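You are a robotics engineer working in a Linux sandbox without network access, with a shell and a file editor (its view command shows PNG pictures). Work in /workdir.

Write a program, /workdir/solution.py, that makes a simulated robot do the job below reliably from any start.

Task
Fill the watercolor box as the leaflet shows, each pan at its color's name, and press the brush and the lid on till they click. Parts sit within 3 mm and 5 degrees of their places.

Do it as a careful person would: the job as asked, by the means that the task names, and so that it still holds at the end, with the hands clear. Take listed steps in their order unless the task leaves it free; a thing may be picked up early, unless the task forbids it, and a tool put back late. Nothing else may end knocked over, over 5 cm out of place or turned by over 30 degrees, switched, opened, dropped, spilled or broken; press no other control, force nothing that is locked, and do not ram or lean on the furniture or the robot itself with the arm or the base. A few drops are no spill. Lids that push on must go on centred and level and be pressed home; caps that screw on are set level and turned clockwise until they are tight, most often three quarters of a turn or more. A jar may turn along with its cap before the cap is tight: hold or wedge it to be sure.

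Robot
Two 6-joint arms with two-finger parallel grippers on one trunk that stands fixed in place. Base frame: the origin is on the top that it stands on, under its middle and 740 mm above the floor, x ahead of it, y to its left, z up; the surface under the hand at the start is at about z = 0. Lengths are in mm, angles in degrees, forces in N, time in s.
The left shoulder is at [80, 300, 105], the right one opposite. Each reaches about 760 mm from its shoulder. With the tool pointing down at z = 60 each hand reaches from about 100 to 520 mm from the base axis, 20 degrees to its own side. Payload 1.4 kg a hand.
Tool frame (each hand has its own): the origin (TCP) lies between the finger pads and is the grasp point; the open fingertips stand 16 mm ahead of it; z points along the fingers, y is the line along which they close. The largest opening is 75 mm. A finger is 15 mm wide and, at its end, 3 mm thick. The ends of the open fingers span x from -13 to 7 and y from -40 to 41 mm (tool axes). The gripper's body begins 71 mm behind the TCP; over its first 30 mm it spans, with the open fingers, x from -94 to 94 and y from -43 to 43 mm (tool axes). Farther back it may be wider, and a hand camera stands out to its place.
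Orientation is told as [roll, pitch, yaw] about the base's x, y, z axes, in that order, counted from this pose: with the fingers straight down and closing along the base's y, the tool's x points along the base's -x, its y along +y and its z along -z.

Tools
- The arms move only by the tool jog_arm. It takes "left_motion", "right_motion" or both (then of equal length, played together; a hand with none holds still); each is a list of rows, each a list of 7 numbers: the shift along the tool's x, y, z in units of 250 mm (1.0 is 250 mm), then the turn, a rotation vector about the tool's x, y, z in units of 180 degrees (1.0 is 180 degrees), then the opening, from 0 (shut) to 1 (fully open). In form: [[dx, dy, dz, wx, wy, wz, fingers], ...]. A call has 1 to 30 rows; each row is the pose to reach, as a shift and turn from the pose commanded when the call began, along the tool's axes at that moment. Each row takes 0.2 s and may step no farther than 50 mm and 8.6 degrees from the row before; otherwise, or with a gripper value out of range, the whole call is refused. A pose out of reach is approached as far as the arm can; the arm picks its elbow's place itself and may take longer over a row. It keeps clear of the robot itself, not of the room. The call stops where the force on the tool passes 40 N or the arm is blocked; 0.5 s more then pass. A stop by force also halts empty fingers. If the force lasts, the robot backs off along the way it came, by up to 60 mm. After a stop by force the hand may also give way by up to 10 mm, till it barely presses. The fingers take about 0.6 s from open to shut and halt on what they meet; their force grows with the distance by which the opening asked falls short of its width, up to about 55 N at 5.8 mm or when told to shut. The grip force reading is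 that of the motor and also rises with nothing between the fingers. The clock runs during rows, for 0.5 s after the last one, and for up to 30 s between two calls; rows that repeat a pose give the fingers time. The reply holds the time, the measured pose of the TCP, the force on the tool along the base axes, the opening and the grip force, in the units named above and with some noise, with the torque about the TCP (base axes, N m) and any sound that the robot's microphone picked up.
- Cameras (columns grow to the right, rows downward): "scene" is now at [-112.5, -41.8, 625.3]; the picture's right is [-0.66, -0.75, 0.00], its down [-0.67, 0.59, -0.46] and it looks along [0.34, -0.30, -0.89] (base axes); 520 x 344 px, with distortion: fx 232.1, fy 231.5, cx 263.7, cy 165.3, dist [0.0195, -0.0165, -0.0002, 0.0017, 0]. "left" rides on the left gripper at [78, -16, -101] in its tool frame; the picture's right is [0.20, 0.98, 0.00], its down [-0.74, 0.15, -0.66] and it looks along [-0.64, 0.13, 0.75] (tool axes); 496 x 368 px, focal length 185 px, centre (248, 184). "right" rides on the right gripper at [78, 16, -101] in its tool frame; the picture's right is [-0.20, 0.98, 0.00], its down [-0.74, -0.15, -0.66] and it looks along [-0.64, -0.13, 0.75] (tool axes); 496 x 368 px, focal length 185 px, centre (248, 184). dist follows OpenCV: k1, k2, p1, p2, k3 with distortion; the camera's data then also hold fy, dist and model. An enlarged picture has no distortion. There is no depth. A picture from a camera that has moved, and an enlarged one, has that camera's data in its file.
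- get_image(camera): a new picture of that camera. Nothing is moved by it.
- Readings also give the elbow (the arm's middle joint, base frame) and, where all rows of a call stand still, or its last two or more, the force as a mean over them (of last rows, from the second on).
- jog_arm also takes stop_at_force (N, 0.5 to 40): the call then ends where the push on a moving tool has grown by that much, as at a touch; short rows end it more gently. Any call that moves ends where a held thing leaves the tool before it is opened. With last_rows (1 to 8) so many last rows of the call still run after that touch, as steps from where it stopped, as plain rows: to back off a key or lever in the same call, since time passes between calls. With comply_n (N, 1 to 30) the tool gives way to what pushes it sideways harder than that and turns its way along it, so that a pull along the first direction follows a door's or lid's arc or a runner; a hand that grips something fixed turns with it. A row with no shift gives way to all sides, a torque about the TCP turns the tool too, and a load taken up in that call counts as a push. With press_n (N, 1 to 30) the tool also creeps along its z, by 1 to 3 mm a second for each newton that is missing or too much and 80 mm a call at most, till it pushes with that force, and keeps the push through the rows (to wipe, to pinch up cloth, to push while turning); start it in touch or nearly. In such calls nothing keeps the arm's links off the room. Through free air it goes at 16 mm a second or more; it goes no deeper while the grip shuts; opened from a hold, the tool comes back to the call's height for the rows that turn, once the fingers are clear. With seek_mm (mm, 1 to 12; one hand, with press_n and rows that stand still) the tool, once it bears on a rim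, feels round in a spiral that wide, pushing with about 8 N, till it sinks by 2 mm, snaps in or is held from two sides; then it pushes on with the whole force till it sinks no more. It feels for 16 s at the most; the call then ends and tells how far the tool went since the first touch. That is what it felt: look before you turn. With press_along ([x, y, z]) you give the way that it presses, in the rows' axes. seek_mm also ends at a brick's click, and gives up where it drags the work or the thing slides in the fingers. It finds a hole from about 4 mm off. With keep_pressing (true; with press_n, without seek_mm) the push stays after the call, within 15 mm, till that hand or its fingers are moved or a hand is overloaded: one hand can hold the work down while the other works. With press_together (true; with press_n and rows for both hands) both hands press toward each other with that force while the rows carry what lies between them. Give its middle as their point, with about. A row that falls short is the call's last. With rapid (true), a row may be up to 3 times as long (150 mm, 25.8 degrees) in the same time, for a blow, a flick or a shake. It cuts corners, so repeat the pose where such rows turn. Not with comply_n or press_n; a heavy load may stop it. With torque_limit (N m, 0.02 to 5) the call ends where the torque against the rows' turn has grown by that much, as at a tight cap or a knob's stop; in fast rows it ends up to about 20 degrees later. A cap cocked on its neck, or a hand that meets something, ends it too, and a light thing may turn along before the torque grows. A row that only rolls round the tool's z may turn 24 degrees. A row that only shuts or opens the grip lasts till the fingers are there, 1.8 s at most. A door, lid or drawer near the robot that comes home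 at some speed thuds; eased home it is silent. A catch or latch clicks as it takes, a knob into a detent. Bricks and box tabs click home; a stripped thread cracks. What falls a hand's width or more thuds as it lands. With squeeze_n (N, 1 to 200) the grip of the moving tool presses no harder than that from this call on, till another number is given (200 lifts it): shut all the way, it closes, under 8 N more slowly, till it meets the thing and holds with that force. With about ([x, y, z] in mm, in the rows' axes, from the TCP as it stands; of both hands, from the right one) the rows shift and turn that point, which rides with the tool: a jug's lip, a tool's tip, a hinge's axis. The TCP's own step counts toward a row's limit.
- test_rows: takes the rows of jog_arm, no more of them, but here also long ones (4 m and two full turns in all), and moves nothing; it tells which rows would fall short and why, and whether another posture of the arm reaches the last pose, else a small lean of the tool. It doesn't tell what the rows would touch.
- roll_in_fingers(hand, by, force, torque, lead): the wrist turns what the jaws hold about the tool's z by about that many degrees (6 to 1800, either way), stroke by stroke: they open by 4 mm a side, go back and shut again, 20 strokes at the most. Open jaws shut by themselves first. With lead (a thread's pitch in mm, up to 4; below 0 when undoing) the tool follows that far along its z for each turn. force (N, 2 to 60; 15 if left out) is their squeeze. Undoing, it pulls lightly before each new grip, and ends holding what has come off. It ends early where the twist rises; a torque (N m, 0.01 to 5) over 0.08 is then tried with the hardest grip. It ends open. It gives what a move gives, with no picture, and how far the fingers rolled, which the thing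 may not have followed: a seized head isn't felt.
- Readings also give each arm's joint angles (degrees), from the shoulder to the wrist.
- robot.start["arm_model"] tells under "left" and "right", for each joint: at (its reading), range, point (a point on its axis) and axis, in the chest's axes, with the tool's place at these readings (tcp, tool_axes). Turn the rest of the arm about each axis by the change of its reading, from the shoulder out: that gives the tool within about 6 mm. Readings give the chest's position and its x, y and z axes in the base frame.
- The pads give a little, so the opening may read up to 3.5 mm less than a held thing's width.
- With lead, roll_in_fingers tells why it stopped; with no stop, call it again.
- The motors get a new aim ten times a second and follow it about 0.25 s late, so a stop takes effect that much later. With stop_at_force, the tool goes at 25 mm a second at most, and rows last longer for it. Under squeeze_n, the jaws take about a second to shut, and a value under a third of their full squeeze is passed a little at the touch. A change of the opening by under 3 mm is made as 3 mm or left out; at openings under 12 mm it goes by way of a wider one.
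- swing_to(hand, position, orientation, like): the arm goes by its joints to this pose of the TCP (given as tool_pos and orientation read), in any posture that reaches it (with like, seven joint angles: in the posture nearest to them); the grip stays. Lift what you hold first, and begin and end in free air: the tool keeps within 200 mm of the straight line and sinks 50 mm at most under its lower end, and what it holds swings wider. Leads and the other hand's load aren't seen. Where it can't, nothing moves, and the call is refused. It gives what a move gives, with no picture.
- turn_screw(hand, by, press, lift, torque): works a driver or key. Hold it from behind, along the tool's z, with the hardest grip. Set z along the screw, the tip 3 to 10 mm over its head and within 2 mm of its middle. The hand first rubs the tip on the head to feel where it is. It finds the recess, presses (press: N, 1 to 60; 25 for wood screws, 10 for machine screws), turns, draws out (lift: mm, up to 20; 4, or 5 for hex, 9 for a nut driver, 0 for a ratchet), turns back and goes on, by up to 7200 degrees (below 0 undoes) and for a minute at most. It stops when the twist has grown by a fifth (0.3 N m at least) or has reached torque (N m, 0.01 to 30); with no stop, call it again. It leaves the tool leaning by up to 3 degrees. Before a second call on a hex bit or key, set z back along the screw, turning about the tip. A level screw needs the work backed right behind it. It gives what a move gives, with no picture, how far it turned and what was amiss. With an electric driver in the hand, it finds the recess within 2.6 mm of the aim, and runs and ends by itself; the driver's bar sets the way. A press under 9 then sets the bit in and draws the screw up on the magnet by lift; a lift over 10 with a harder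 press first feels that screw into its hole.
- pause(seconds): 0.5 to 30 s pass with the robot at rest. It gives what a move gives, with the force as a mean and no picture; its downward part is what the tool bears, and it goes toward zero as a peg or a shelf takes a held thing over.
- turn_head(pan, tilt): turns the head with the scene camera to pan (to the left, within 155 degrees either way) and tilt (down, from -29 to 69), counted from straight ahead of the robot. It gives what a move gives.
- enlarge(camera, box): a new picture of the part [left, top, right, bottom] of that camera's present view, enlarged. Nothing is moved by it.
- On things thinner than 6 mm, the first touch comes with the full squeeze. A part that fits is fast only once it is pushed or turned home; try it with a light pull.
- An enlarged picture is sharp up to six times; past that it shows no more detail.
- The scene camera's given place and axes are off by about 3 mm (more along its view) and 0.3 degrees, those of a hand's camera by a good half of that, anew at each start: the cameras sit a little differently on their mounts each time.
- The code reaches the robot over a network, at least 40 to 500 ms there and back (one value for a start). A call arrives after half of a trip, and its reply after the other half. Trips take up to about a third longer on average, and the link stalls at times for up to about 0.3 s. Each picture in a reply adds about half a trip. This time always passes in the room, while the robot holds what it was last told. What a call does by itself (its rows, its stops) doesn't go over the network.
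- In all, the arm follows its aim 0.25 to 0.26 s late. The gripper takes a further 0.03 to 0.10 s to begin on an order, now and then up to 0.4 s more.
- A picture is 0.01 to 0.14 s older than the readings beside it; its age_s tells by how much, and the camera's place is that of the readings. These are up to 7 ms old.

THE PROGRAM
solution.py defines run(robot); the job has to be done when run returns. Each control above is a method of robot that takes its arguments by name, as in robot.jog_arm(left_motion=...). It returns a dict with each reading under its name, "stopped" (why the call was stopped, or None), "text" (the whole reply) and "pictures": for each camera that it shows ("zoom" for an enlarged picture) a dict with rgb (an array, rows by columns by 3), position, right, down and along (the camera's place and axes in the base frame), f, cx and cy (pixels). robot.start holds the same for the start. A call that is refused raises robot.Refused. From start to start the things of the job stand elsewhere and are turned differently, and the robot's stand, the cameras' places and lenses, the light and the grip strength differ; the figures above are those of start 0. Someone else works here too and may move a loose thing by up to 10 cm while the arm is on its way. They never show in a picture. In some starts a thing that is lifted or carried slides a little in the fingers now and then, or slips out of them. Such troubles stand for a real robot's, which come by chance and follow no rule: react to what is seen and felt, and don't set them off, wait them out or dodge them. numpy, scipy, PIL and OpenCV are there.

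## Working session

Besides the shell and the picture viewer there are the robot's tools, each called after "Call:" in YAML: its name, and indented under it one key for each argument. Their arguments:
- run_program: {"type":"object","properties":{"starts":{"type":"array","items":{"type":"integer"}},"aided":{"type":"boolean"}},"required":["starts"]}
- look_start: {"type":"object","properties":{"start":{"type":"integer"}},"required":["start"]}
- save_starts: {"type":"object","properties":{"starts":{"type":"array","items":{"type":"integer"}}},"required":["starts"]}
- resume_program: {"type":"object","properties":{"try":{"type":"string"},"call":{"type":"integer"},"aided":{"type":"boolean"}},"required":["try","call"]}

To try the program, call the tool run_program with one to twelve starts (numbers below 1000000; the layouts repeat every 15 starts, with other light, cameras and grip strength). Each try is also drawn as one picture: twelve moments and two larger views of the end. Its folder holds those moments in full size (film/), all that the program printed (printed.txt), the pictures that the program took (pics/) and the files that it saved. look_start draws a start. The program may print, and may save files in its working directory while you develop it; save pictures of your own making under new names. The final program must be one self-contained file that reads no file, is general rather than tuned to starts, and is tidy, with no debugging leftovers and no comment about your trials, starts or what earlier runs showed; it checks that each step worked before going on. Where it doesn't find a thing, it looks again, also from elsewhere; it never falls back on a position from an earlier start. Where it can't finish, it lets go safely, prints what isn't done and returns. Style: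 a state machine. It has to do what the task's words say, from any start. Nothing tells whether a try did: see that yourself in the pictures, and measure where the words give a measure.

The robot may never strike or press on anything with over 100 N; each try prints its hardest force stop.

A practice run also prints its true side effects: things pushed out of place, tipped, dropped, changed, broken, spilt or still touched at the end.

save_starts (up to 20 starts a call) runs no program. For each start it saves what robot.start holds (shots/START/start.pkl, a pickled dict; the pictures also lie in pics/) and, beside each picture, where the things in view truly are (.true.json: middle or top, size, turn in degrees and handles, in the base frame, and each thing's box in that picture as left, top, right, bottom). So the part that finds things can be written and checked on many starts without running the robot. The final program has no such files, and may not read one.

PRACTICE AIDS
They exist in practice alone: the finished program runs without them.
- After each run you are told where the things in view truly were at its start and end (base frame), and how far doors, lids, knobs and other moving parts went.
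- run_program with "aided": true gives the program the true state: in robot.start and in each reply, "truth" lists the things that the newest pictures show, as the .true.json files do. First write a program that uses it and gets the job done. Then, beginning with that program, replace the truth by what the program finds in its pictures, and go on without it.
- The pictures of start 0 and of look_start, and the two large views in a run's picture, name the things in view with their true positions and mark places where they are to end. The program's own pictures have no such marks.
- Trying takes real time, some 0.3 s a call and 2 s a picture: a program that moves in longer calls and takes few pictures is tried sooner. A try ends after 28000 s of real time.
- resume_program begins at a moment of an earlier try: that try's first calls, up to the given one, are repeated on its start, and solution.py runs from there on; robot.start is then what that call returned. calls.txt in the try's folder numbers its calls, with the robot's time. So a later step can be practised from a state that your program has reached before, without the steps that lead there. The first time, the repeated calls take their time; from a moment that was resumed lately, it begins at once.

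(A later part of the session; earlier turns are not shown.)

```bash
cd /workdir; cat src/p9_job.py; cat dev/log.py; cat dev/mk.py
```

```text
# ---------------------------------------------------------------------------------------------
# The job
# ---------------------------------------------------------------------------------------------

class Job:
    """The state machine. Each state is a method that returns the next one, or None at the end."""

    TRIES = 8  # troubles with one part before it is given up
    STROKES = 14  # of the fingertips on a lid that lies too far off
    STEPS = 450  # states before the whole job is given up

    def __init__(self, robot):
        self.bench = Bench(Listener(robot))
        self.part = self.plan = self.arm = None  # what is being worked on, how and by which arm
        self.frame = None  # the tray's pose as the working arm's camera last saw it
        self.strokes = 0
        self.postponed = set()  # parts that no hand gets at until something else has been moved

    def run(self):
        state = self.survey
        for _ in range(self.STEPS):
            try:
                state = state()
            except (Trouble, ValueError, self.bench.robot.Refused) as trouble:
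                print(f"{self.part.name if self.part else 'survey'}: {trouble}")
                state = self.recover
            if state is None:
                break
        self.finish()

    # States: finding and planning

    def survey(self):
        """Look at the bench, once before the arms move and once when they are out of the way."""
        bench, things = self.bench, [self.bench.tray, *self.bench.parts]
        for _ in range(2):
            picture = bench.overview()
            bench.find_leaflet()
            for thing in things:
                thing.lost = True
            bench.search(*picture)
            for arm in bench.arms:
                arm.find_fingertips()
                bench.park(arm)
        for thing in things:
            thing.lost = thing.pose is None
        if any(thing.lost for thing in things):
            bench.find(*things)
        return self.choose

    def choose(self):
        latched = self.bench.latched()
        for part in latched[self.bench.robot.catches:]:
            part.done = False  # its catch was heard to let go
        left = [part for part in self.bench.parts if not part.done]
        self.part = next((part for part in left
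                          if part.tries < self.TRIES and part not in self.postponed), None)
        if self.part is None or self.part.kind == "lid" and len(left) > 1:
            return None
        return self.find if self.part.lost or self.bench.tray.lost else self.prepare

    def find(self):
        if not self.bench.find(self.bench.tray, self.part):
            self.part.missed.clear()
            self.part.tries += 2
            raise Trouble("it, or the tray, is nowhere to be seen")
        return self.prepare

    def prepare(self):
        """Choose the hand and the grip. A tray that lies awkwardly is drawn nearer first.

        If the lid will need the tray's place, that is done before the brush is in the way.
        """
        bench, tray, lid = self.bench, self.bench.tray, self.bench.parts[-1]
        self.plan = plan_to_seat(bench, self.part, self.arm)
        if (self.plan is None and self.part is lid and self.strokes < self.STROKES
                and plan_to_pull(bench, lid) is not None):
            return self.drag
        awkward = self.plan is None or self.part is not lid and stretch_to(tray.pose) > 400
        if self.part.kind == "brush" and lid.pose is not None:
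            awkward |= stretch_to(lid.pose) > 570
        if awkward and tray.tries + tray.moves < 7:
            drawing = plan_to_draw_in(bench, self.arm)
            if drawing is not None:
                self.part, self.plan = tray, drawing
        if self.plan is None:
            self.postponed.add(self.part)
            return self.choose
        self.arm, taught = self.plan.arm, self.plan.arm.taught
        bench.take(self.arm)
        return self.reach if taught else self.choose

    # States: taking a thing

    def reach(self):
        """Bring the open hand over the thing and measure where that lies."""
        bench, arm, part, plan = self.bench, self.arm, self.part, self.plan
        planned = part.pose
        tool = planned @ plan.twin @ plan.grip.tool
        if not bench.go(arm, [arm.posture_for(approach(tool, part.kind)[0])], plan.grip.width + 14):
            part.barred.append((arm.hand, tool))
            raise Trouble("there is no free way to it")
        arm.find_fingertips()
        part.barred.append((arm.hand, tool))  # should it not show from here
        self.check_place(arm)
        part.barred.pop()
        off = motion_of(inverse(planned) @ part.pose)
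        return self.grasp if np.linalg.norm(off[:3]) < 7 and abs(off[5]) < 10 else self.choose

    def grasp(self):
        arm, part, plan = self.arm, self.part, self.plan
        tool = part.pose @ plan.twin @ plan.grip.tool
        arm.slide(approach(tool, part.kind)[1], tool, step=7)
        if np.linalg.norm((arm.pose - tool)[:3, 3]) > 1.5:
            arm.slide(tool)
        if np.linalg.norm((arm.pose - tool)[:3, 3]) > 4:
            part.barred.append((arm.hand, tool))
            raise Trouble("the fingers did not get down beside it")
        arm.set_fingers(0, squeeze_n=40 if part.kind in POCKETS else 55)
        arm.load, arm.held = part, inverse(plan.grip.tool)
        self.check_hold()
        if part.kind == "tray":
            return self.draw_in
        self.bench.see_load(arm, plan)
        arm.slide(*approach(arm.pose, part.kind)[::-1])
        self.check_hold()
        return self.carry

    def carry(self):
        bench, arm, part = self.bench, self.arm, self.part
        self.frame = bench.tray.pose
        if not bench.go(arm, [arm.posture_for(approach(self.tool_at(np.eye(4)), part.kind)[0])]):
            raise Trouble("there is no free way to carry it")
        self.measure(learn=True)
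        arm.slide(approach(self.tool_at(np.eye(4)), part.kind)[1])
        if self.plan.spot is not None:
            return self.set_down
        return {"brush": self.clip, "lid": self.close}.get(part.kind, self.insert)

    def set_down(self):
        self.arm.slide(self.tool_at(shift(z=-1.5)), step=6)
        self.let_go()
        self.part.moves += 1
        self.bench.put(self.part, self.plan.spot)
        self.bench.see(self.arm, self.part)
        return self.choose

    # States: seating a part

    def insert(self):
        """Lower a part into its pocket; if it rests on the rim, dip it in by a corner."""
        arm, part = self.arm, self.part
        way = np.array([shift(z=z) for z in np.linspace(DECK - FLOOR + 2.5, -2, 5)])
        for attempt in range(5):
            if attempt:
                arm.slide(shift(z=7) @ arm.pose)
                ways = [corner_first(part.kind, heading) for heading in (45, 135, 225, 315)]
                room, balls = self.bench.room(arm, part), hand_balls(arm.hand, round(arm.width + 1))
                ways.sort(key=lambda way: -room.left_at(
                    arm.posture_for(self.tool_at(way[::3])), balls).min())
                way = ways[(attempt - 1) % 2]
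            self.align(way[0])
            arm.trace(self.tool_at(way))
            if self.measure()[2] < 2.5:
                return self.release
        raise Trouble("it does not go into its pocket")

    def clip(self):
        """Lower the brush into its clips and press it till it clicks."""
        for along in (0, 0, 1, -1):
            self.align(shift(along, 0, 14))
            self.arm.slide(self.tool_at(shift(along, 0, 2)), step=2.5)
            if self.measure()[2] < 4.5:
                for force in (12, 18, 24):
                    self.press(shift(along, 0, -0.5), force)
            if self.clicked() or self.lift(8):
                return self.release
        raise Trouble("it does not click into its clips")

    def close(self):
        """Set the lid on the tray and press it home."""
        arm = self.arm
        for attempt in range(4):
            self.align(shift(z=22))
            self.align(shift(z=10))
            arm.slide(self.tool_at(shift(z=2)), step=2.5)
            self.press(np.eye(4), 22)
            if not self.clicked():
                arm.play([arm.read_pose] * 3, press_n=20, seek_mm=4 + attempt,
                         press_along=(-arm.pose[2, :3]).tolist())
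            if self.clicked() or self.lift(15):
                return self.release
        raise Trouble("it does not click shut")

    def release(self):
        self.let_go()
        self.part.pose = self.bench.tray.pose @ self.part.seat
        self.part.done = self.part.kind in LATCHED
        return self.choose if self.part.done else self.check

    def check(self):
        """Look whether the part sits in its pocket; in doubt, also from elsewhere."""
        bench, arm, part = self.bench, self.arm, self.part
        for rolls in (None, (40, -40, 0)):
            if rolls is not None:
                bench.go(arm, vantages(bench.room(arm), part.middle, 70, rolls), OPENING)
            fit = bench.see_seated(arm, part)
            if (fit is not None and fit.share > 0.5 and apart(fit.pose, np.eye(4)) < 2.7
                    and fit.pose[2, 3] < 3.5 and tilt_of(fit.pose) < 5):
                part.done = True
                return self.choose
        if fit is None:
            part.done = bench.tray.lost = True
            raise Trouble("the tray does not show")
        pose = part.pose @ fit.pose
        part.pose, part.lost = levelled(pose, pose[2, 3]), fit.share <= 0.5
        raise Trouble("it does not sit in its place")

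    # States: getting at a lid that lies too far off

    def draw_in(self):
        """Slide the tray, which is held by an end stop, toward the robot."""
        arm, tray = self.arm, self.bench.tray
        tray.moves, tray.lost = tray.moves + 1, True
        arm.slide(shift(*(self.plan.spot - tray.pose)[:3, 3]) @ arm.pose, step=8)
        self.bench.put(tray, levelled(arm.load_pose))
        self.let_go()
        self.bench.tray_is_rough = True
        self.check_place(arm)
        return self.choose

    def drag(self):
        """Pull the lid nearer with the shut fingertips, after a look from where they start."""
        bench, lid = self.bench, self.part
        for looked in (False, True):
            stroke = plan_to_pull(bench, lid)
            if stroke is None:
                raise Trouble("no hand gets at it")
            self.arm = arm = stroke.arm
            bench.take(arm)
            arm.set_fingers(0)
            if not bench.go(arm, [arm.posture_for(stroke.hover)]):
                lid.barred.append((arm.hand, stroke.tool))
                raise Trouble("there is no free way to it")
            if not looked:
                arm.rest()
                bench.see(arm, lid) or bench.see(arm, lid, 35)
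        self.strokes += 1
        lid.lost, lid.missed = True, []
        lid.barred.append((arm.hand, stroke.tool))  # should the lid stay where it is
        arm.play(stroke.rows())
        self.back_off()
        return self.choose

    # States: troubles

    def recover(self):
        """Get the hands free. What is still held is taken elsewhere."""
        arm, part = self.arm, self.part
        if part is None:
            return None
        part.tries += 1
        if part.tries > 2 * self.TRIES:
            return None
        if arm is not None and arm.load is not None:
            if self.clicked():
                return self.release
            if self.holding() and part.kind != "tray":
                return self.reroute
            part.lost, arm.load = True, None
            arm.set_fingers(arm.width + 8)
        self.back_off()
        return self.choose

    def reroute(self):
        """Choose a new goal for the held part: its seat if the tray was moved, else the table."""
        bench, arm, part = self.bench, self.arm, self.part
        self.back_off()
        spots = [None] if bench.tray.lost and bench.find(bench.tray) else []
        room, balls = bench.room(arm, part), hand_balls(arm.hand, round(arm.width + 5))
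        places = resting_places(bench, part, [arm])
        if self.plan.spot is not None:
            places.sort(key=lambda place: apart(place, self.plan.spot) < 30)
        for spot in spots + places:
            goal = bench.tray.pose @ part.seat if spot is None else spot
            tools = goal @ twins(part.kind) @ inverse(arm.held)
            costs = room.cost_of(np.array([tools, *approach(tools, part.kind)]), balls, 0.3)
            if costs.min() < np.inf:
                self.plan.spot, self.plan.goal_twin = spot, twins(part.kind)[costs.argmin()]
                return self.carry
        return None

    def finish(self):
        """Let go of anything that is still held, get the hands clear and tell what is not done."""
        arm = self.arm
        try:
            if arm is not None and arm.load is not None:
                down = shift(z=-arm.load_pose[2, 3]) @ arm.read_pose
                arm.play(between(arm.read_pose, down, 5), stop_at_force=15)
                self.let_go()
            self.bench.park(*self.bench.arms)
        except (Trouble, ValueError, self.bench.robot.Refused) as trouble:
            print(f"the hands could not be parked: {trouble}")
        left = [part.name for part in self.bench.parts if not part.done]
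        print("Not done: " + ", ".join(left) if left else "The box is filled and closed.")

    # What the states share

    def holding(self):
        return abs(self.arm.width + 1 - self.plan.grip.width) < 4

    def check_hold(self):
        if not self.holding():
            raise Trouble("the fingers do not hold it")

    def check_place(self, arm):
        """Measure the thing from where the hand is; if it is gone, look around for it."""
        bench, part = self.bench, self.part
        if not (bench.see(arm, part) or bench.see(arm, part, 35)):
            part.lost = True
            if part is not bench.tray:
                part.missed.append(part.pose)
                bench.search(*bench.hand_picture(arm))
            raise Trouble("it is not where it was")

    def tool_at(self, offset):
        """The tool's pose that puts the part at this offset from its goal."""
        goal = self.frame @ self.part.seat if self.plan.spot is None else self.plan.spot
        return goal @ offset @ self.plan.goal_twin @ inverse(self.arm.held)

    def measure(self, learn=False, load=True):
        """Look at the tray and at the held part; gives the part's offset from its goal."""
        bench, arm, seating = self.bench, self.arm, self.plan.spot is None
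        self.check_hold()
        if seating:
            self.frame = bench.see_tray(arm, learn)
            if self.frame is None:
                bench.tray.lost = True
                raise Trouble("the tray does not show")
        if load and not bench.see_load(arm, self.plan) and seating and self.part.kind == "pan":
            raise Trouble("it does not show in the fingers")
        twin = self.plan.goal_twin
        return motion_of(twin @ inverse(self.tool_at(np.eye(4)) @ arm.held)
                         @ arm.load_pose @ inverse(twin))

    def align(self, offset):
        """Bring the part to this offset from its goal, look by look."""
        for look in range(4):
            self.arm.slide(self.tool_at(offset))
            off = self.measure(load=look == 0) - motion_of(offset)
            if abs(off[:2]).max() < 0.35 and abs(off[2]) < 2 and abs(off[5]) < 0.45:
                break

    def clicked(self):
        """Whether a catch has taken the part in the hand."""
        return (self.part.kind in LATCHED
                and self.bench.robot.catches > len(self.bench.latched()))

    def press(self, offset, force):
        """Unless it has clicked, push the part to this offset from its goal and ease off.

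        A slight push is kept up, since a catch lets go again at a slight pull.
        """
        if not self.clicked():
            pushes = force * np.r_[np.linspace(0, 1, 9), 1, 1, 0.6, 0.3, 0.1]
            poses = [self.tool_at(offset)] * len(pushes)
            self.arm.play(self.arm.bearing(poses, np.outer(pushes, (0, 0, -1))))

    def lift(self, height):
        """Lift the part for another try. Should it click only now, set it back and tell so."""
        down = self.arm.pose
        self.arm.slide(shift(z=height) @ down)
        if self.clicked():
            self.arm.slide(down)
        return self.clicked()

    def let_go(self):
        arm, tight = self.arm, self.plan.spot is None and self.part.kind != "lid"
        arm.set_fingers(arm.width + (5 if tight else 12))
        arm.load = None
        self.postponed.clear()
        arm.slide(*approach(arm.pose, self.part.kind)[::-1])

    def back_off(self):
        """Lift each hand that is down among the things."""
        for arm in self.bench.arms:
            low = 75 - (arm.pose if arm.load is None else arm.load_pose @ shift(z=20))[2, 3]
            if low > 0:
                up = shift(z=min(low, 25)) @ arm.read_pose
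                arm.play(between(arm.read_pose, up, 10) + between(up, up @ shift(z=-20), 10))


def run(robot):
    Job(robot).run()
import pickle,time,traceback,sys
np.set_printoptions(suppress=True,linewidth=200,precision=1)
KEY={'vial':'amber vial','cup':'steel water cup','dish':'square mixing dish','brush':'travel brush','lid':'clear lid','tray':'watercolor tray'}
LOG=open('log.txt','w',buffering=1); DATA=[]; ST={'t':0,'n':0,'truth':{},'view':None,'t0':time.time(),'limit':3300}
def log(*a): print('%4d %5.0f'%(ST['n'],ST['t']),*a,file=LOG)
def pack(v): return (cv2.imencode('.jpg',v.rgb,[1,95])[1],(v.focal,*v.middle),v.camera)
class Spy:
    def __init__(s,robot):
        s.r=robot; s.start=dict(robot.start); s.Refused=robot.Refused
        if 'left' not in s.start.get('pictures',{}) or 'scene' not in s.start['pictures']:
            s.start=dict(robot.pause(seconds=0.5)); s.start['pictures']={}; ST['n']+=4
            for c in ('left','right','scene'): r=robot.get_image(camera=c); s.start['pictures'][c]=r['pictures'][c]; s.eat(r)
        s.eat(s.start)
    def eat(s,r):
        for t in r.get('truth') or []: ST['truth'][t['name']]=t
        ST['t']=r.get('t',ST['t']); ST.update({h:r[h+'_ft_force'] for h in SIDE if h+'_ft_force' in r})
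        if r.get('stopped'): log('   STOP',r['stopped'][:110])
        for l in r.get('text','').splitlines():
            if l.startswith('heard'): log('  ',l)
    def __getattr__(s,n):
        def f(**k):
            if time.time()-ST['t0']>ST['limit']: raise KeyError('real time is up')
            ST['n']+=1; r=getattr(s.r,n)(**k); s.eat(r); return r
        return f
def true(name): return ST['truth'].get(KEY.get(name,name+' paint pan'))
def tp(name):
    t=true(name)
    if t: return flat(t['centre'][0],t['centre'][1],t['yaw'],t['centre'][2] if name=='brush' else t['foot_top_z'][0])
def tstr(name):
    t=true(name); return f"true {t['centre']} yaw {t['yaw']} tilt {t['tilt']} z {t['foot_top_z']}" if t else ''
def trel(p):
    return motion_of(inverse(tp('tray')@p.seat)@tp(p.name))[:3] if p.seat is not None and true(p.name) and true('tray') else ''
def ps(p): return 'None' if p is None else '(%.0f,%.0f,%.1f|%.0f)'%(*p[:3,3],yaw_of(p))
def wrapm(cls,name,after=None,before=None):
    old=getattr(cls,name)
    def f(s,*a,**k):
        b=before(s,*a,**k) if before else None; r=old(s,*a,**k)
        if after: after(s,r,b,*a,**k)
        return r
    setattr(cls,name,f)
STATES='survey choose find prepare reach grasp carry set_down insert clip close release check draw_in drag recover reroute finish shove stand_up sweep'.split()
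_fit=fit_outline; FITS=[]
def fit_outline(*a,**k):
    f=_fit(*a,**k); FITS.append(f); return f
def best():
    f=max(FITS,key=lambda f:f.share) if FITS else None; n=len(FITS); FITS.clear(); return '%.2f/%.2f/%d'%(f.share,f.sight,n) if f else '-'
def clear(*a,**k): FITS.clear()
for n in [n for n in STATES if hasattr(Job,n)]:
    wrapm(Job,n,before=lambda s,n=n:log(n.upper(),s.part.name if s.part else '',s.arm.hand if s.arm else ''))
def after_look(s,v,b,*a,**k): ST['view']=v; DATA.append((ST['n'],s.hand,pack(v),s.pose,s.width,s.held if s.load else None,{n:tp(n) for n in (ST['job'].part.name if ST['job'].part else 'lid','tray')}))
wrapm(Arm,'look',after_look)
wrapm(Arm,'find_fingertips',lambda s,r,b:FITS and log('  tips',s.hand,best(),motion_of(s.mount@inverse(s.told_mount))[:3]),clear)
wrapm(Bench,'overview',lambda s,r,b:DATA.append((ST['n'],'scene',pack(r[0]),{a.hand:a.joints for a in s.arms},dict(ST['truth']))))
wrapm(Bench,'find_leaflet',lambda s,r,b:log('  leaflet',ps(s.leaflet.pose)))
wrapm(Bench,'search',lambda s,r,b,*a:log('  search',*[t.name[:4]+(':?' if t.lost else ':%.0f'%apart(t.pose,tp(t.name)) if true(t.name) else ps(t.pose)) for t in b]),lambda s,*a:[t for t in (s.tray,*s.parts) if t.lost])
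wrapm(Bench,'see_tray',lambda s,r,b,*a,**k:log('  tray',best(),None if r is None else motion_of(inverse(b)@r)),lambda s,*a,**k:(clear(),s.tray.pose)[1])
wrapm(Bench,'see',lambda s,r,b,arm,t,*a:log('  see',r,best(),ps(b),ps(t.pose),tstr(t.name)),lambda s,arm,t,*a:(clear(),t.pose)[1])
wrapm(Bench,'see_load',lambda s,r,b,arm,p:log('  load',r,best(),motion_of(p.grip.tool@arm.held),'w %.1f'%arm.width),clear)
wrapm(Bench,'see_seated',lambda s,r,b,arm,p:r and log('  seated %.2f'%r.share,motion_of(r.pose),trel(p),tstr(p.name)))
wrapm(Bench,'go',lambda s,r,b,arm,*a,**k:log('  go',arm.hand,r,arm.joints.round()))
wrapm(Job,'measure',lambda s,r,b,**k:log('  offset',r,'F',ST.get(s.arm.hand),trel(s.part)))
def logplan(f):
    def g(*a):
        p=f(*a)
        if p: log('  plan',p.arm.hand,'cost %.1f'%p.cost,'w',p.grip.width,'lean %.0f'%(180-tilt_of(p.grip.tool)),'tip',carry(p.grip.tool,(0,0,16)),'spot',ps(p.spot))
        return p
    return g
plan_to_seat,plan_to_draw_in=logplan(plan_to_seat),logplan(plan_to_draw_in)
def logstroke(f):
    def g(bench,lid):
        t=f(bench,lid)
        if t: log('  stroke',f.__name__,t.way,f'{t.arm.hand} c{t.cost:.1f} at {carry(inverse(lid.pose)@t.tool,(0,0,16))} lean {180-tilt_of(t.tool):.0f} q {t.arm.posture_for(t.tool).round()}',tstr('lid'))
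        return t
    return g
plan_to_pull=logstroke(plan_to_pull)
_print=print
def print(*a,**k):
    if 'file' not in k: log('!!',*a)
    _print(*a,**k)
def run(robot):
    ST['t0']=time.time(); job=ST['job']=Job(Spy(robot))
    try:
        if 'STATE' in globals(): restore(job,pickle.loads(STATE))
        if 'SETUP' in globals(): SETUP(job)
        job.run()
    except Exception: print(traceback.format_exc())
    finally:
        pickle.dump(DATA,open('data.pkl','wb')); pickle.dump(SAVED,open('states.pkl','wb')); _print('real',round(time.time()-ST['t0']),'sim',round(ST['t']))
wrapm(Bench,'take',lambda s,r,b,arm:b or log('  taught',arm.hand,arm.looks,'%.1f'%np.linalg.norm(arm.errors/ERROR_SPREADS),arm.errors),lambda s,arm:arm.taught)
SAVED={}
def things(b): return [b.tray,b.leaflet,b.rest,*b.parts]
def snapshot(job):
    b=job.bench; import copy
    SAVED[ST['n']]=copy.deepcopy(dict(arms=[{k:v for k,v in vars(a).items() if k not in('robot','load','read_pose','joints','width')} for a in b.arms],things=[vars(t) for t in things(b)],
        bench={k:v for k,v in vars(b).items() if k in('leaflet_merit','tray_is_rough','footholds')},arm=job.arm and job.arm.hand,catches=b.robot.catches))
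def restore(job,S):
    b=job.bench
    for o,d in zip(b.arms+things(b)+[b],S['arms']+S['things']+[S['bench']]): vars(o).update(d)
    b.robot.catches=S['catches']; job.arm=next((a for a in b.arms if a.hand==S['arm']),None)
    def survey(): b.overview(); return job.choose
    job.survey=survey
wrapm(Job,'choose',before=snapshot)
import sys,glob,pickle
def extra(f):
    if ':' in f:
        r,n=f.split(':'); return 'STATE=%r'%pickle.dumps(pickle.load(open(f'/workdir/runs/{r}/states.pkl','rb'))[int(n)])
    return open('/workdir/dev/'+f).read()
parts=[open(f).read() for f in sorted(glob.glob('/workdir/src/p*.py'))]+[extra(f) for f in sys.argv[1:]]
open('/workdir/solution.py','w').write('\n\n\n'.join(p.strip('\n') for p in parts)+'\n')
compile(open('/workdir/solution.py').read(),'solution.py','exec')
```

```bash
cd /workdir/dev; cat lib.py; cat t8.py; cat t5.py; cat feas.py; cat lint.py; nproc
```

```text
import glob,sys,pickle,json,time
sys.path.insert(0,'/workdir')
from mont import mont
for f in sorted(glob.glob('/workdir/src/p*.py')): exec(compile(open(f).read(),f,'exec'))
COLOURS=WARM_ROW+COOL_ROW
np.set_printoptions(suppress=True,linewidth=200,precision=2)
def q6(hand,j):
    s=-SIDE[hand]
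    return np.array([s*j[0],j[1],j[3],j[4],s*(j[5]-90),s*j[6]])
def start(s): return pickle.load(open(f'/workdir/shots/{s}/start.pkl','rb'))
def truth(s):
    th={}
    for c in ['scene','left','right']:
        for t in json.load(open(f'/workdir/shots/{s}/pics/000_{c}.true.json'))['things']: th[t['name']]=t
    return th
def loadpic(f):
    p=json.load(open(f[:-4]+'.json')); p['rgb']=cv2.imread(f)[:,:,::-1]; return View.of(p)
def dots(im,px,col=(0,255,0),s=1,r=10):
    for u in px.reshape(-1,2):
        if abs(u).max()<5000: cv2.circle(im,(int((u[0]*s-.5)*16),int((u[1]*s-.5)*16)),r,col,-1,cv2.LINE_AA,4)
    return im
def bgr(v,s=1): return cv2.resize(v.rgb[:,:,::-1],None,fx=s,fy=s,interpolation=cv2.INTER_CUBIC)
def data(run): return pickle.load(open(f'/workdir/runs/{run}/data.pkl','rb'))
def texture(v,pose,xr,yr,s=8,g=2):
    xs=np.arange(xr[0],xr[1],1/s); ys=np.arange(yr[1],yr[0],-1/s)
    P=np.stack(list(np.meshgrid(xs,ys))+[np.zeros((len(ys),len(xs)))],-1)
    im=np.ascontiguousarray(sample(v.rgb,v.show(carry(pose,P.reshape(-1,3))).reshape(P.shape[:2]+(2,)))[:,:,::-1])
    for x in range(int(np.ceil(xr[0]/g))*g,int(xr[1]),g):
        for y in range(int(np.ceil(yr[0]/g))*g,int(yr[1]),g):
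            im[int(round((yr[1]-y)*s))%len(ys),int(round((x-xr[0])*s))%len(xs)]=(0,255,0) if x%(5*g) and y%(5*g) else (255,0,255)
    return im
def overlay(v,outline,pose,s=1):
    p,sh=edge_points(outline,carry(inverse(pose),v.camera[:3,3]))
    return dots(bgr(v,s),v.show(carry(pose,p[sh])),s=s,r=12)
def cover_of(hand,tool,width,blocks=()):
    b=hand_balls(hand,round(width)); return (carry(tool,b[:,:3]),b[:,3]+0.7),blocks
def residuals(v,outline,pose,cover,layer='white',reach=0.8):
    eye=v.camera[:3,3]; p,sh=edge_points(outline,carry(inverse(pose),eye)); P=carry(pose,p)
    px=v.show(P); use=sh&~hidden(eye,P,*cover)&v.holds(px,3)
    al=v.show(carry(pose,p+outline[:,ALONG]*.1))-px; ac=np.c_[al[:,1],-al[:,0]]/np.hypot(*al.T)[:,None]
    sc=v.focal/carry(inverse(v.camera),P)[:,2]
    o,s=edge_offsets(v,layer,px,ac,max(1.5,reach*np.median(sc))); return o/sc,s,use
def sloop(size,nominal,z,step,bright='inside',shows='all',at=(0,0)):
    o=loop(nominal,(0,0,z),step,bright,shows); o[:,:2]=o[:,:2]*np.array(size)/nominal+at; return o
def tune(make,x0,things,views,layer='white',reaches=(1.5,1,.7,.5,.5),far=330,wts=0.01,fixz=True):
    """things: list of (x,y,yaw,z,[views])"""
    n=len(x0); x=np.r_[x0,np.ravel([t[:3] for t in things])]; xi=x.copy()
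    for reach in reaches:
        M=[]
        for k,t in enumerate(things):
            pose=flat(*x[n+3*k:n+3+3*k],t[3]); O=make(x[:n])
            for v,cov in (t[4] if len(t)>4 else views):
                if np.linalg.norm(v.camera[:3,3]-pose[:3,3])>far or not v.holds(v.show(pose[:3,3]),5): continue
                o,s,u=residuals(v,O,pose,cov,layer,reach); u&=s>0.15
                p,_=edge_points(O,carry(inverse(pose),v.camera[:3,3]))
                P=carry(pose,p); px=v.show(P); al=v.show(carry(pose,p+O[:,ALONG]*.1))-px; ac=np.c_[al[:,1],-al[:,0]]/np.hypot(*al.T)[:,None]
                sc=v.focal/carry(inverse(v.camera),P)[:,2]
                M.append((k,v,u,(px+ac*(o*sc)[:,None])[u],ac[u]))
        def f(y):
            O=make(y[:n]); out=[]
            for k,v,u,m,ac in M:
                pose=flat(*y[n+3*k:n+3+3*k],things[k][3]); p,_=edge_points(O[u],carry(inverse(pose),v.camera[:3,3]))
                out.append(((v.show(carry(pose,p))-m)*ac).sum(1))
            return np.concatenate(out+[(y-xi)*wts])
        r=least_squares(f,x,loss='soft_l1',f_scale=.3,max_nfev=12); x=r.x
    print(len(M),len(r.fun),np.median(abs(r.fun)).round(2),x[:n]); print((x-xi)[n:].reshape(-1,3).round(1).tolist())
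    return x
def replay(s,run='007',quiet=False):
    S=start(s); D=data(f'{run}_start{s}')
    class R: start=S
    arm=Arm(R,'right'); th=truth(s); T=flat(*th['watercolor tray']['centre'][:2],th['watercolor tray']['yaw'])
    d=[d for d in D if d[0] in COLOURS][1]; arm.width=d[5]; arm.find_fingertips(View(*d[1][1]))
    def views(d,i):
        arm.joints=d[3]; vs=[View(*x) for x in i]
        for v in vs: v.camera=arm.pose@arm.mount
        return vs
    for d in D:
        if d[0]=='tray':
            v=views(d,[d[1]]); g=v[0].camera@inverse(d[1][2])@d[4]
            f=fit_outline(v,OUTLINES['tray'],g,(20,20,10,3,3,5),4,cover_of('right',arm.pose,75)); arm.learn(f.pose,T,(1,1,.6,.2,.2,.25))
        if d[0] in COLOURS and apart(d[6],d[7])<3:
            v=views(d,d[1])[1:]; O=OUTLINES['pan']
            pl=grid(np.arange(-6,6.1,1),np.arange(-6,6.1,1),(-2,0,2))+(*d[6][:2,3],yaw_of(d[6])); g=flat(*pl[outline_contrast(v[0],O[::2],pl,2).argmax()])
            f=fit_outline(v,O,g,(5,5,3,1.5,1.5,3),1,cover_of('right',arm.pose,d[5]))
            if not quiet: print(d[0][:4],'%.2f'%f.share,motion_of(inverse(d[6])@f.pose),f.spread)
            arm.learn(f.pose,d[6],(1,1,1,2,2,.6))
    return {d[0]:(views(d,d[1]),cover_of('right',arm.pose,d[5]),d[6]) for d in D if d[0] not in('tray','survey')}
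def tune6(make,x0,obs,layer,reaches=(3,2,1.2,.8,.6,.5),wts=0.01):
    """obs: list of (view,pose,cover,spread6); free pose for each picture"""
    n=len(x0); x=np.r_[x0,np.zeros(6*len(obs))]; xi=x.copy(); W=np.r_[np.zeros(n)+wts,np.concatenate([0.5/np.array(o[3],float) for o in obs])]
    for reach in reaches:
        M=[]; O=make(x[:n])
        for k,(v,p0,cov,_) in enumerate(obs):
            pose=p0@nudge(x[n+6*k:n+6+6*k]); o,s,u=residuals(v,O,pose,cov,layer,reach); u&=s>0.15
            p,_=edge_points(O,carry(inverse(pose),v.camera[:3,3]))
            P=carry(pose,p); px=v.show(P); al=v.show(carry(pose,p+O[:,ALONG]*.1))-px; ac=np.c_[al[:,1],-al[:,0]]/np.hypot(*al.T)[:,None]
            sc=v.focal/carry(inverse(v.camera),P)[:,2]
            M.append((k,v,u,(px+ac*(o*sc)[:,None])[u],ac[u]))
        def f(y):
            O=make(y[:n]); out=[]
            for k,v,u,m,ac in M:
                pose=obs[k][1]@nudge(y[n+6*k:n+6+6*k]); p,_=edge_points(O[u],carry(inverse(pose),v.camera[:3,3]))
                out.append(((v.show(carry(pose,p))-m)*ac).sum(1))
            return np.concatenate(out+[(y-xi)*W])
        r=least_squares(f,x,loss='soft_l1',f_scale=.4,max_nfev=8); x=r.x
    print(len(M),len(r.fun),np.median(abs(r.fun)).round(2),x[:n]); print(x[n:].reshape(-1,6).round(1))
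    return x[:n],[o[1]@nudge(m) for o,m in zip(obs,x[n:].reshape(-1,6))]
KEY={'vial':'amber vial','cup':'steel water cup','dish':'square mixing dish','brush':'travel brush','lid':'clear lid','tray':'watercolor tray'}
def tpose(th,name):
    t=th.get(KEY.get(name,name+' paint pan'))
    if t: return flat(t['centre'][0],t['centre'][1],t['yaw'],t['centre'][2] if name=='brush' else t['foot_top_z'][0])
def fake_arms(s,joints=None):
    class R: start=start(s%15)
    arms={h:Arm(R,h) for h in SIDE}
    for h in joints or (): arms[h].joints=joints[h]
    return arms
def surveys(run):
    s=int(run.split('start')[1]); S=[d for d in data(run) if d[0]=='survey']
    return [(View(*d[1]),list(fake_arms(s,d[2]).values())) for d in S],S[-1][3],S[0][4]
def unpack(p): return View(cv2.imdecode(p[0],1),p[1],p[2])
def looks(run,a,b): return [d for d in data(run) if a<=d[0]<=b and d[1]!='scene']
def sheet(ims,f,cols=3,w=None):
    h=max(i.shape[0] for i in ims); W=max(i.shape[1] for i in ims); rows=(len(ims)+cols-1)//cols
    S=np.zeros((h*rows,W*cols,3),np.uint8)
    for k,i in enumerate(ims): S[k//cols*h:k//cols*h+i.shape[0],k%cols*W:k%cols*W+i.shape[1]]=i
    if w: S=cv2.resize(S,None,fx=w/S.shape[1],fy=w/S.shape[1],interpolation=cv2.INTER_AREA)
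    cv2.imwrite('/workdir/pics/'+f,S)
from lib import *
hand='left'; P=flat(109,385,10); res=[]
for yaw,w in ((0,36),(90,24),(180,36),(270,24)):
  for lean in range(-45,46,5):
    for side in (0,5,-5,10,-10,15,-15):
      for off in (0,6,-6,11,-11):
        if w==36 and abs(off)>6: continue
        tool=P@turn(Z,yaw)@shift(-off,0,7.3+5.5*np.sin(np.radians(abs(lean))))@turn(Y,-lean)@turn(X,side)@DOWN@shift(z=-16)
        q=joints_for(hand,tool)
        if joint_room(q)<3: continue
        fr=joint_frames(hand,q); tb=hand_balls(hand,w+12); m,rad=body_balls(fr,tb); h=slice(-len(tb),None)
        own=((np.linalg.norm(m[h,None]-m[None,:8],axis=-1)-rad[:8]).min(1)-rad[h]+12).min(); feet=gaps(m[8:],rad[8:],ROBOT_FEET).min()+5
        res.append((min(own-14,feet-10),yaw,lean,side,off,own,feet,q.round()))
for s in (0,5,10,15):
    print('side',s)
    for r in sorted([r for r in res if abs(r[3])==s],key=lambda r:-r[0])[:5]: print('  ',np.round(r[:7],1),r[7])
O=pickle.load(open('/workdir/runs/028_start5/oracle.pkl','rb'))
# fit the foot and base better
ok=np.array([('every row' in o[4]) or ('no clear posture' not in o[4]) for o in O])
M=[body_balls(joint_frames(hand,o[1]),hand_balls(hand,50)) for o in O]; rad=M[0][1]; M=np.array([m[0] for m in M]); nb=len(hand_balls(hand,50))
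own=np.array([o[2] for o in O]); best=[]
for sx in (60,70,78,90):
  for sy in (200,218,230):
    for sz in (10,20,30,40,55,70):
      f=gaps(M[:,8:],rad[8:],[block((sx,sy,sz),(57,300,0))]).min(1)
      for m in (0,3,6,9,12,15,18):
        for o in (10,12,14,16): best.append((((f>m)&(own>o))!=ok).sum().item() ) ; best[-1]=(best[-1],sx,sy,sz,m,o)
print(sorted(best)[:8],ok.sum())
from feas import *
def bench_of(s):
    parts,tray,L,arms=layout(s)
    class R: start=start(s)
    B=Bench(R); B.leaflet.pose=L; B.put(B.tray,tray)
    for p,q in zip(B.parts,parts): B.put(p,levelled(q.pose,17 if p.kind=='brush' else 0))
    for a in B.arms: a.joints=PARKED.copy()
    return B
if __name__=='__main__':
  for s in (1,2,4,6,7,10):
    B=bench_of(s); lid=B.parts[-1]
    for p in B.parts[:-1]: p.done=True
    B.put(B.tray,B.tray.pose); t0=time.time()
    p=plan_to_draw_in(B,None)
    print(s,'tray',B.tray.pose[:2,3],round(yaw_of(B.tray.pose)),p and (p.arm.hand,round(p.cost,1),p.spot[:2,3],round(180-tilt_of(p.grip.tool))),'%.0fs'%(time.time()-t0))
    if p: B.put(B.tray,p.spot)
    for k in range(7):
        t0=time.time(); t=plan_to_pull(B,lid)
        if not t: print('   none','%.0fs'%(time.time()-t0)); break
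        print('   lid',lid.pose[:2,3],'way',t.way,f'{t.arm.hand} c{t.cost:.1f} at {carry(inverse(lid.pose)@t.tool,(0,0,16))} lean {180-tilt_of(t.tool):.0f} q {t.arm.posture_for(t.tool).round()}','%.0fs'%(time.time()-t0))
        t.rows(); c=shift(*t.tool[:2,3])
        B.put(lid,shift(*t.way*.9)@c@turn(Z,0)@inverse(c)@lid.pose)
        c={}
        for a in B.arms:
            room=B.room(a,lid); c[a.hand]=best_plan(a,'lid',grip_costs(room,'lid',lid.pose,12,1),grip_costs(room,'lid',B.tray.pose@lid.seat,4,.3))
        if min(p.cost for p in c.values())<np.inf: print('   ok',lid.pose[:2,3],{h:(round(p.cost,1),round(180-tilt_of(p.grip.tool))) for h,p in c.items()}); break
from lib import *
LF=pickle.load(open('leaflets.pkl','rb'))
def layout(s):
    th=truth(s); parts=job_parts()
    for p in parts:
        p.pose=tpose(th,p.name)
    by={p.name:p for p in parts}
    if s==5: by['purple'].pose=flat(109,385,20)
    if s==10: by['brush'].pose=flat(495,129,5,17)
    L=LF[s]; L=L[0] if isinstance(L,tuple) else L
    if np.shape(L)!=(4,4): L=flat(*L[:3])
    return parts,tpose(th,'tray'),L,fake_arms(s)
def room_of(arm,arms,parts,tray,L,skip=None):
    B=blocks_of('tray',tray)+blocks_of('leaflet',L)
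    for p in parts:
        if p.pose is not None and p is not skip: B+=blocks_of(p.kind,p.pose)
    o=[a for a in arms.values() if a is not arm][0].balls()
    return Room(arm,B,(np.vstack([o[0],POLE_BALLS[:,:3]]),np.r_[o[1],POLE_BALLS[:,3]]))
if __name__=='__main__':
  for s in range(15):
    parts,tray,L,arms=layout(s); out=[]
    for a in arms.values():
        t0=time.time(); r=room_of(a,arms,parts,tray,L); b=hand_balls(a.hand,75)
        w=r.route(PARKED,b,30); out.append(f'{r.left_at([a.joints,PARKED],b).round()} {None if w is None else len(w)} {time.time()-t0:.1f}s'); a.joints=PARKED
    t0=time.time()
    for p in parts:
        if p.pose is None: out.append(p.name+'?'); continue
        c={}
        for a in arms.values():
            r=room_of(a,arms,parts,tray,L,p); A=grip_costs(r,p.kind,p.pose,12,1).min(1); B=grip_costs(r,p.kind,tray@p.seat,4,.3).min(1); G=np.array([g.cost for g in grips(p.kind)])
            c[a.hand[0]]=((A+B+G).min(),(A+G).min(),(B+G).min())
        h=min(c,key=lambda h:c[h][0])
        out.append(f'{p.name[:3]}:{h}{c[h][0]:.0f}' if np.isfinite(c[h][0]) else f'{p.name[:3]}:X'+str({h:np.round(v[1:]).tolist() for h,v in c.items()}))
        p.pose=tray@p.seat
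    print(s,*out,f'{time.time()-t0:.0f}s')
import ast,builtins,symtable,re,sys
src=open('/workdir/solution.py').read(); top=symtable.symtable(src,'s','exec')
defined={s.get_name() for s in top.get_symbols() if s.is_assigned() or s.is_imported() or s.is_namespace()}
def walk(t):
    for s in t.get_symbols():
        if s.is_global() and s.is_referenced() and s.get_name() not in defined and not hasattr(builtins,s.get_name()): print('undefined',s.get_name(),t.get_name())
        if t.get_type()=='function' and s.is_local() and not s.is_referenced() and s.get_name() not in('_','self','.0') and not any(s.get_name() in c.get_identifiers() for c in t.get_children()): print('unused local',s.get_name(),t.get_name())
    for c in t.get_children(): walk(c)
walk(top)
names=defined|{n.name for n in ast.walk(ast.parse(src)) if isinstance(n,ast.FunctionDef)}
for n in sorted(names):
    if len(re.findall(r'\b'+n+r'\b',src))<2: print('unused',n)
for i,l in enumerate(src.splitlines(),1):
    if len(l)>100: print('long',i,len(l),l.strip()[:50])
2
```

```bash
cd /workdir/dev; python3 mk.py; python3 lint.py | grep -v "unused local"; python3 t8.py; cat x10.py | head -40; ls /workdir/runs | tail -30
```

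```text
unused __getattr__
long 1815 101 stroke = cheapest(best_stroke(bench, arm, points, 
side 0
   [  0.7   0.  -45.    0.   -6.   14.7  16.4] [ 28.  23. 129.  72. -13.  13.]
   [ -0.1   0.  -35.    0.   -6.   13.9  15.7] [ 30.  12. 133.  68. -11.  16.]
   [ -0.3   0.  -40.    0.   -6.   13.7  16. ] [ 29.  17. 131.  70. -12.  15.]
   [ -1.7   0.  -45.    0.    0.   12.3  10.4] [ 29.  22. 130.  72. -13.  13.]
   [ -2.2   0.  -40.    0.    0.   11.8  10. ] [ 29.  16. 132.  70. -12.  15.]
side 5
   [  4.8   0.  -45.   -5.   -6.   19.2  14.8] [ 32.  24. 127.  73. -10.  15.]
   [  4.4   0.  -35.   -5.   -6.   18.8  14.4] [ 34.  13. 132.  69.  -9.  19.]
   [  4.4   0.  -40.   -5.   -6.   18.4  14.6] [ 33.  19. 129.  71.  -9.  17.]
   [  3.6   0.  -30.   -5.   -6.   17.6  14.3] [ 35.   8. 134.  67.  -7.  21.]
   [  1.2   0.  -10.   -5.   -6.   15.2  13.4] [ 42. -14. 143.  62.  -1.  32.]
side 10
   [  3.2   0.  -45.  -10.   -6.   23.7  13.2] [ 35.  25. 126.  74.  -8.  18.]
   [  3.2   0.  -30.  -10.   -6.   25.1  13.2] [ 38.  10. 133.  69.  -5.  24.]
   [  3.2   0.  -25.  -10.   -6.   23.2  13.2] [ 40.   5. 135.  67.  -3.  27.]
   [  3.2   0.  -40.  -10.   -6.   23.2  13.2] [ 36.  20. 128.  72.  -7.  20.]
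   [  3.2   0.  -35.  -10.   -6.   23.9  13.2] [ 37.  15. 130.  70.  -6.  22.]
side 15
   [  2.7   0.    0.  -15.   -6.   23.6  12.7] [ 57. -15. 143.  63.  10.  48.]
   [  2.7   0.   -5.  -15.   -6.   28.6  12.7] [ 54. -11. 141.  64.   7.  44.]
   [  2.6   0.  -10.  -15.   -6.   30.8  12.6] [ 51.  -7. 139.  64.   5.  40.]
   [  2.6   0.  -15.  -15.   -6.   32.2  12.6] [ 48.  -2. 137.  66.   3.  36.]
   [  2.4   0.    5.  -15.   -6.   18.7  12.4] [ 61. -19. 145.  63.  13.  53.]
[(55, 90, 200, 55, 0, 12), (56, 78, 200, 70, 3, 12), (56, 90, 200, 70, 0, 12), (58, 70, 200, 70, 6, 12), (58, 90, 200, 55, 0, 10), (59, 70, 200, 55, 6, 12), (59, 78, 200, 55, 3, 12), (59, 78, 200, 55, 6, 12)] 193
def play_from(arm,start,poses):
    rows=[[*(motion_of(inverse(start)@p)/ROW_UNITS).tolist(),arm.opening/75] for p in poses]
    r=arm.robot.jog_arm(**{arm.hand+'_motion':rows}); arm.note(r); return poses[-1]
def SETUP(job):
    def survey():
        b=job.bench; lid=job.part=b.parts[-1]
        pic=b.overview(); b.find_leaflet()
        for p in b.parts[:-1]: p.done=True; p.lost=False
        b.put(b.tray,tp('tray')); b.search(*pic)
        arm=job.arm=b.arms[1]; b.take(arm); arm.set_fingers(38); base=arm_base('right')[:3,3]
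        for lean,roll,ins,inset,force,way,op in ((47,90,25,16,8,40,36),(47,90,25,20,8,40,36),(47,90,25,24,8,20,36),(50,70,16,24,8,20,36),(50,70,20,20,12,40,36),(52,55,24,24,8,20,40)):
          try:
            b.robot.get_image(camera='scene'); b.put(lid,tp('lid'))
            if true('lid')['tilt']>5: break
            def plan():
                spots=carry(lid.pose,grid((ins-130.5,130.5-ins),(inset-70.5,70.5-inset),(38,))); c=spots[np.linalg.norm(spots-base,axis=1).argmin()]
                T=[flat(c[0],c[1],np.degrees(np.arctan2(*(c-base)[1::-1])),38)@turn(Y,-lean)@turn(Z,roll*s)@DOWN for s in (1,-1)]; T=[t@shift(-5*(roll<85),-np.sign(t[2,1])*op/2,-15.5) for t in T]
                return c,min(T,key=lambda t:carry(inverse(t),lid.middle)[0]*(1 if roll>85 else -1))
            c,tool=plan(); log('VARIANT',lean,roll,ins,inset,force,way,op,arm.posture_for(tool).round(),arm.posture_for(shift(z=25)@tool).round())
            if not b.go(arm,[arm.posture_for(shift(-8,0,40)@tool)],op): continue
            c,tool=plan(); log('  q',arm.posture_for(tool).round())
            d=(base-c)*(1,1,0); d/=np.linalg.norm(d); d=turn(Z,way)[:3,:3]@d; N=np.array([0,0,-force]); t0=tp('lid'); loc=carry(inverse(lid.pose),c)
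            def moved():
                arm.look(); b.robot.get_image(camera='scene'); return '%.0f (tip %s F %s) %s'%((carry(tp('lid'),loc)-carry(t0,loc))@d,(carry(arm.pose,carry(inverse(tool),c))-c).round(),ST['right'],tstr('lid'))
            arm.slide(shift(-4,0,14)@tool); arm.slide(shift(z=1)@tool); arm.look(); P=[shift(z=-2)@tool]*9; cmd=play_from(arm,arm.read_pose,arm.bearing(P,np.outer(np.r_[0,np.linspace(0,1,8)],N))); log('  pressed',moved())
            P=[shift(*d*s)@tool for s in np.linspace(0,30,7)[1:]]; cmd=play_from(arm,cmd,arm.bearing(P,np.outer(np.ones(6),N+.3*force*d))); m=moved(); log('  pulled',m)
            if float(m.split()[0])>7:
                P=[shift(*d*s)@tool for s in np.linspace(30,0,7)]; cmd=play_from(arm,cmd,arm.bearing(P,np.outer(np.ones(7),N-2*d))); log('  pushed',moved())
            P=[P[-1]]*4+[shift(z=z)@P[-1] for z in (12,24,40)]; play_from(arm,cmd,arm.bearing(P,np.outer([.75,.5,.25,0,0,0,0],N))); log('  up',moved())
          except (Trouble,b.robot.Refused) as e: log('trouble',e)
        job.arm=None
    job.survey=survey
020_start3
020_start8
021_start3
022_start0
022_start1
022_start11
022_start2
022_start4
022_start7
023_start7
024_start7
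025_start10
025_start11
025_start12
025_start2
025_start4
025_start5
025_start6
025_start7
026_start12
027_start5
028_start5
029_start7
030_start7
031_start7
032_start7
033_start7
034_start7
035_start7
036_start0
```

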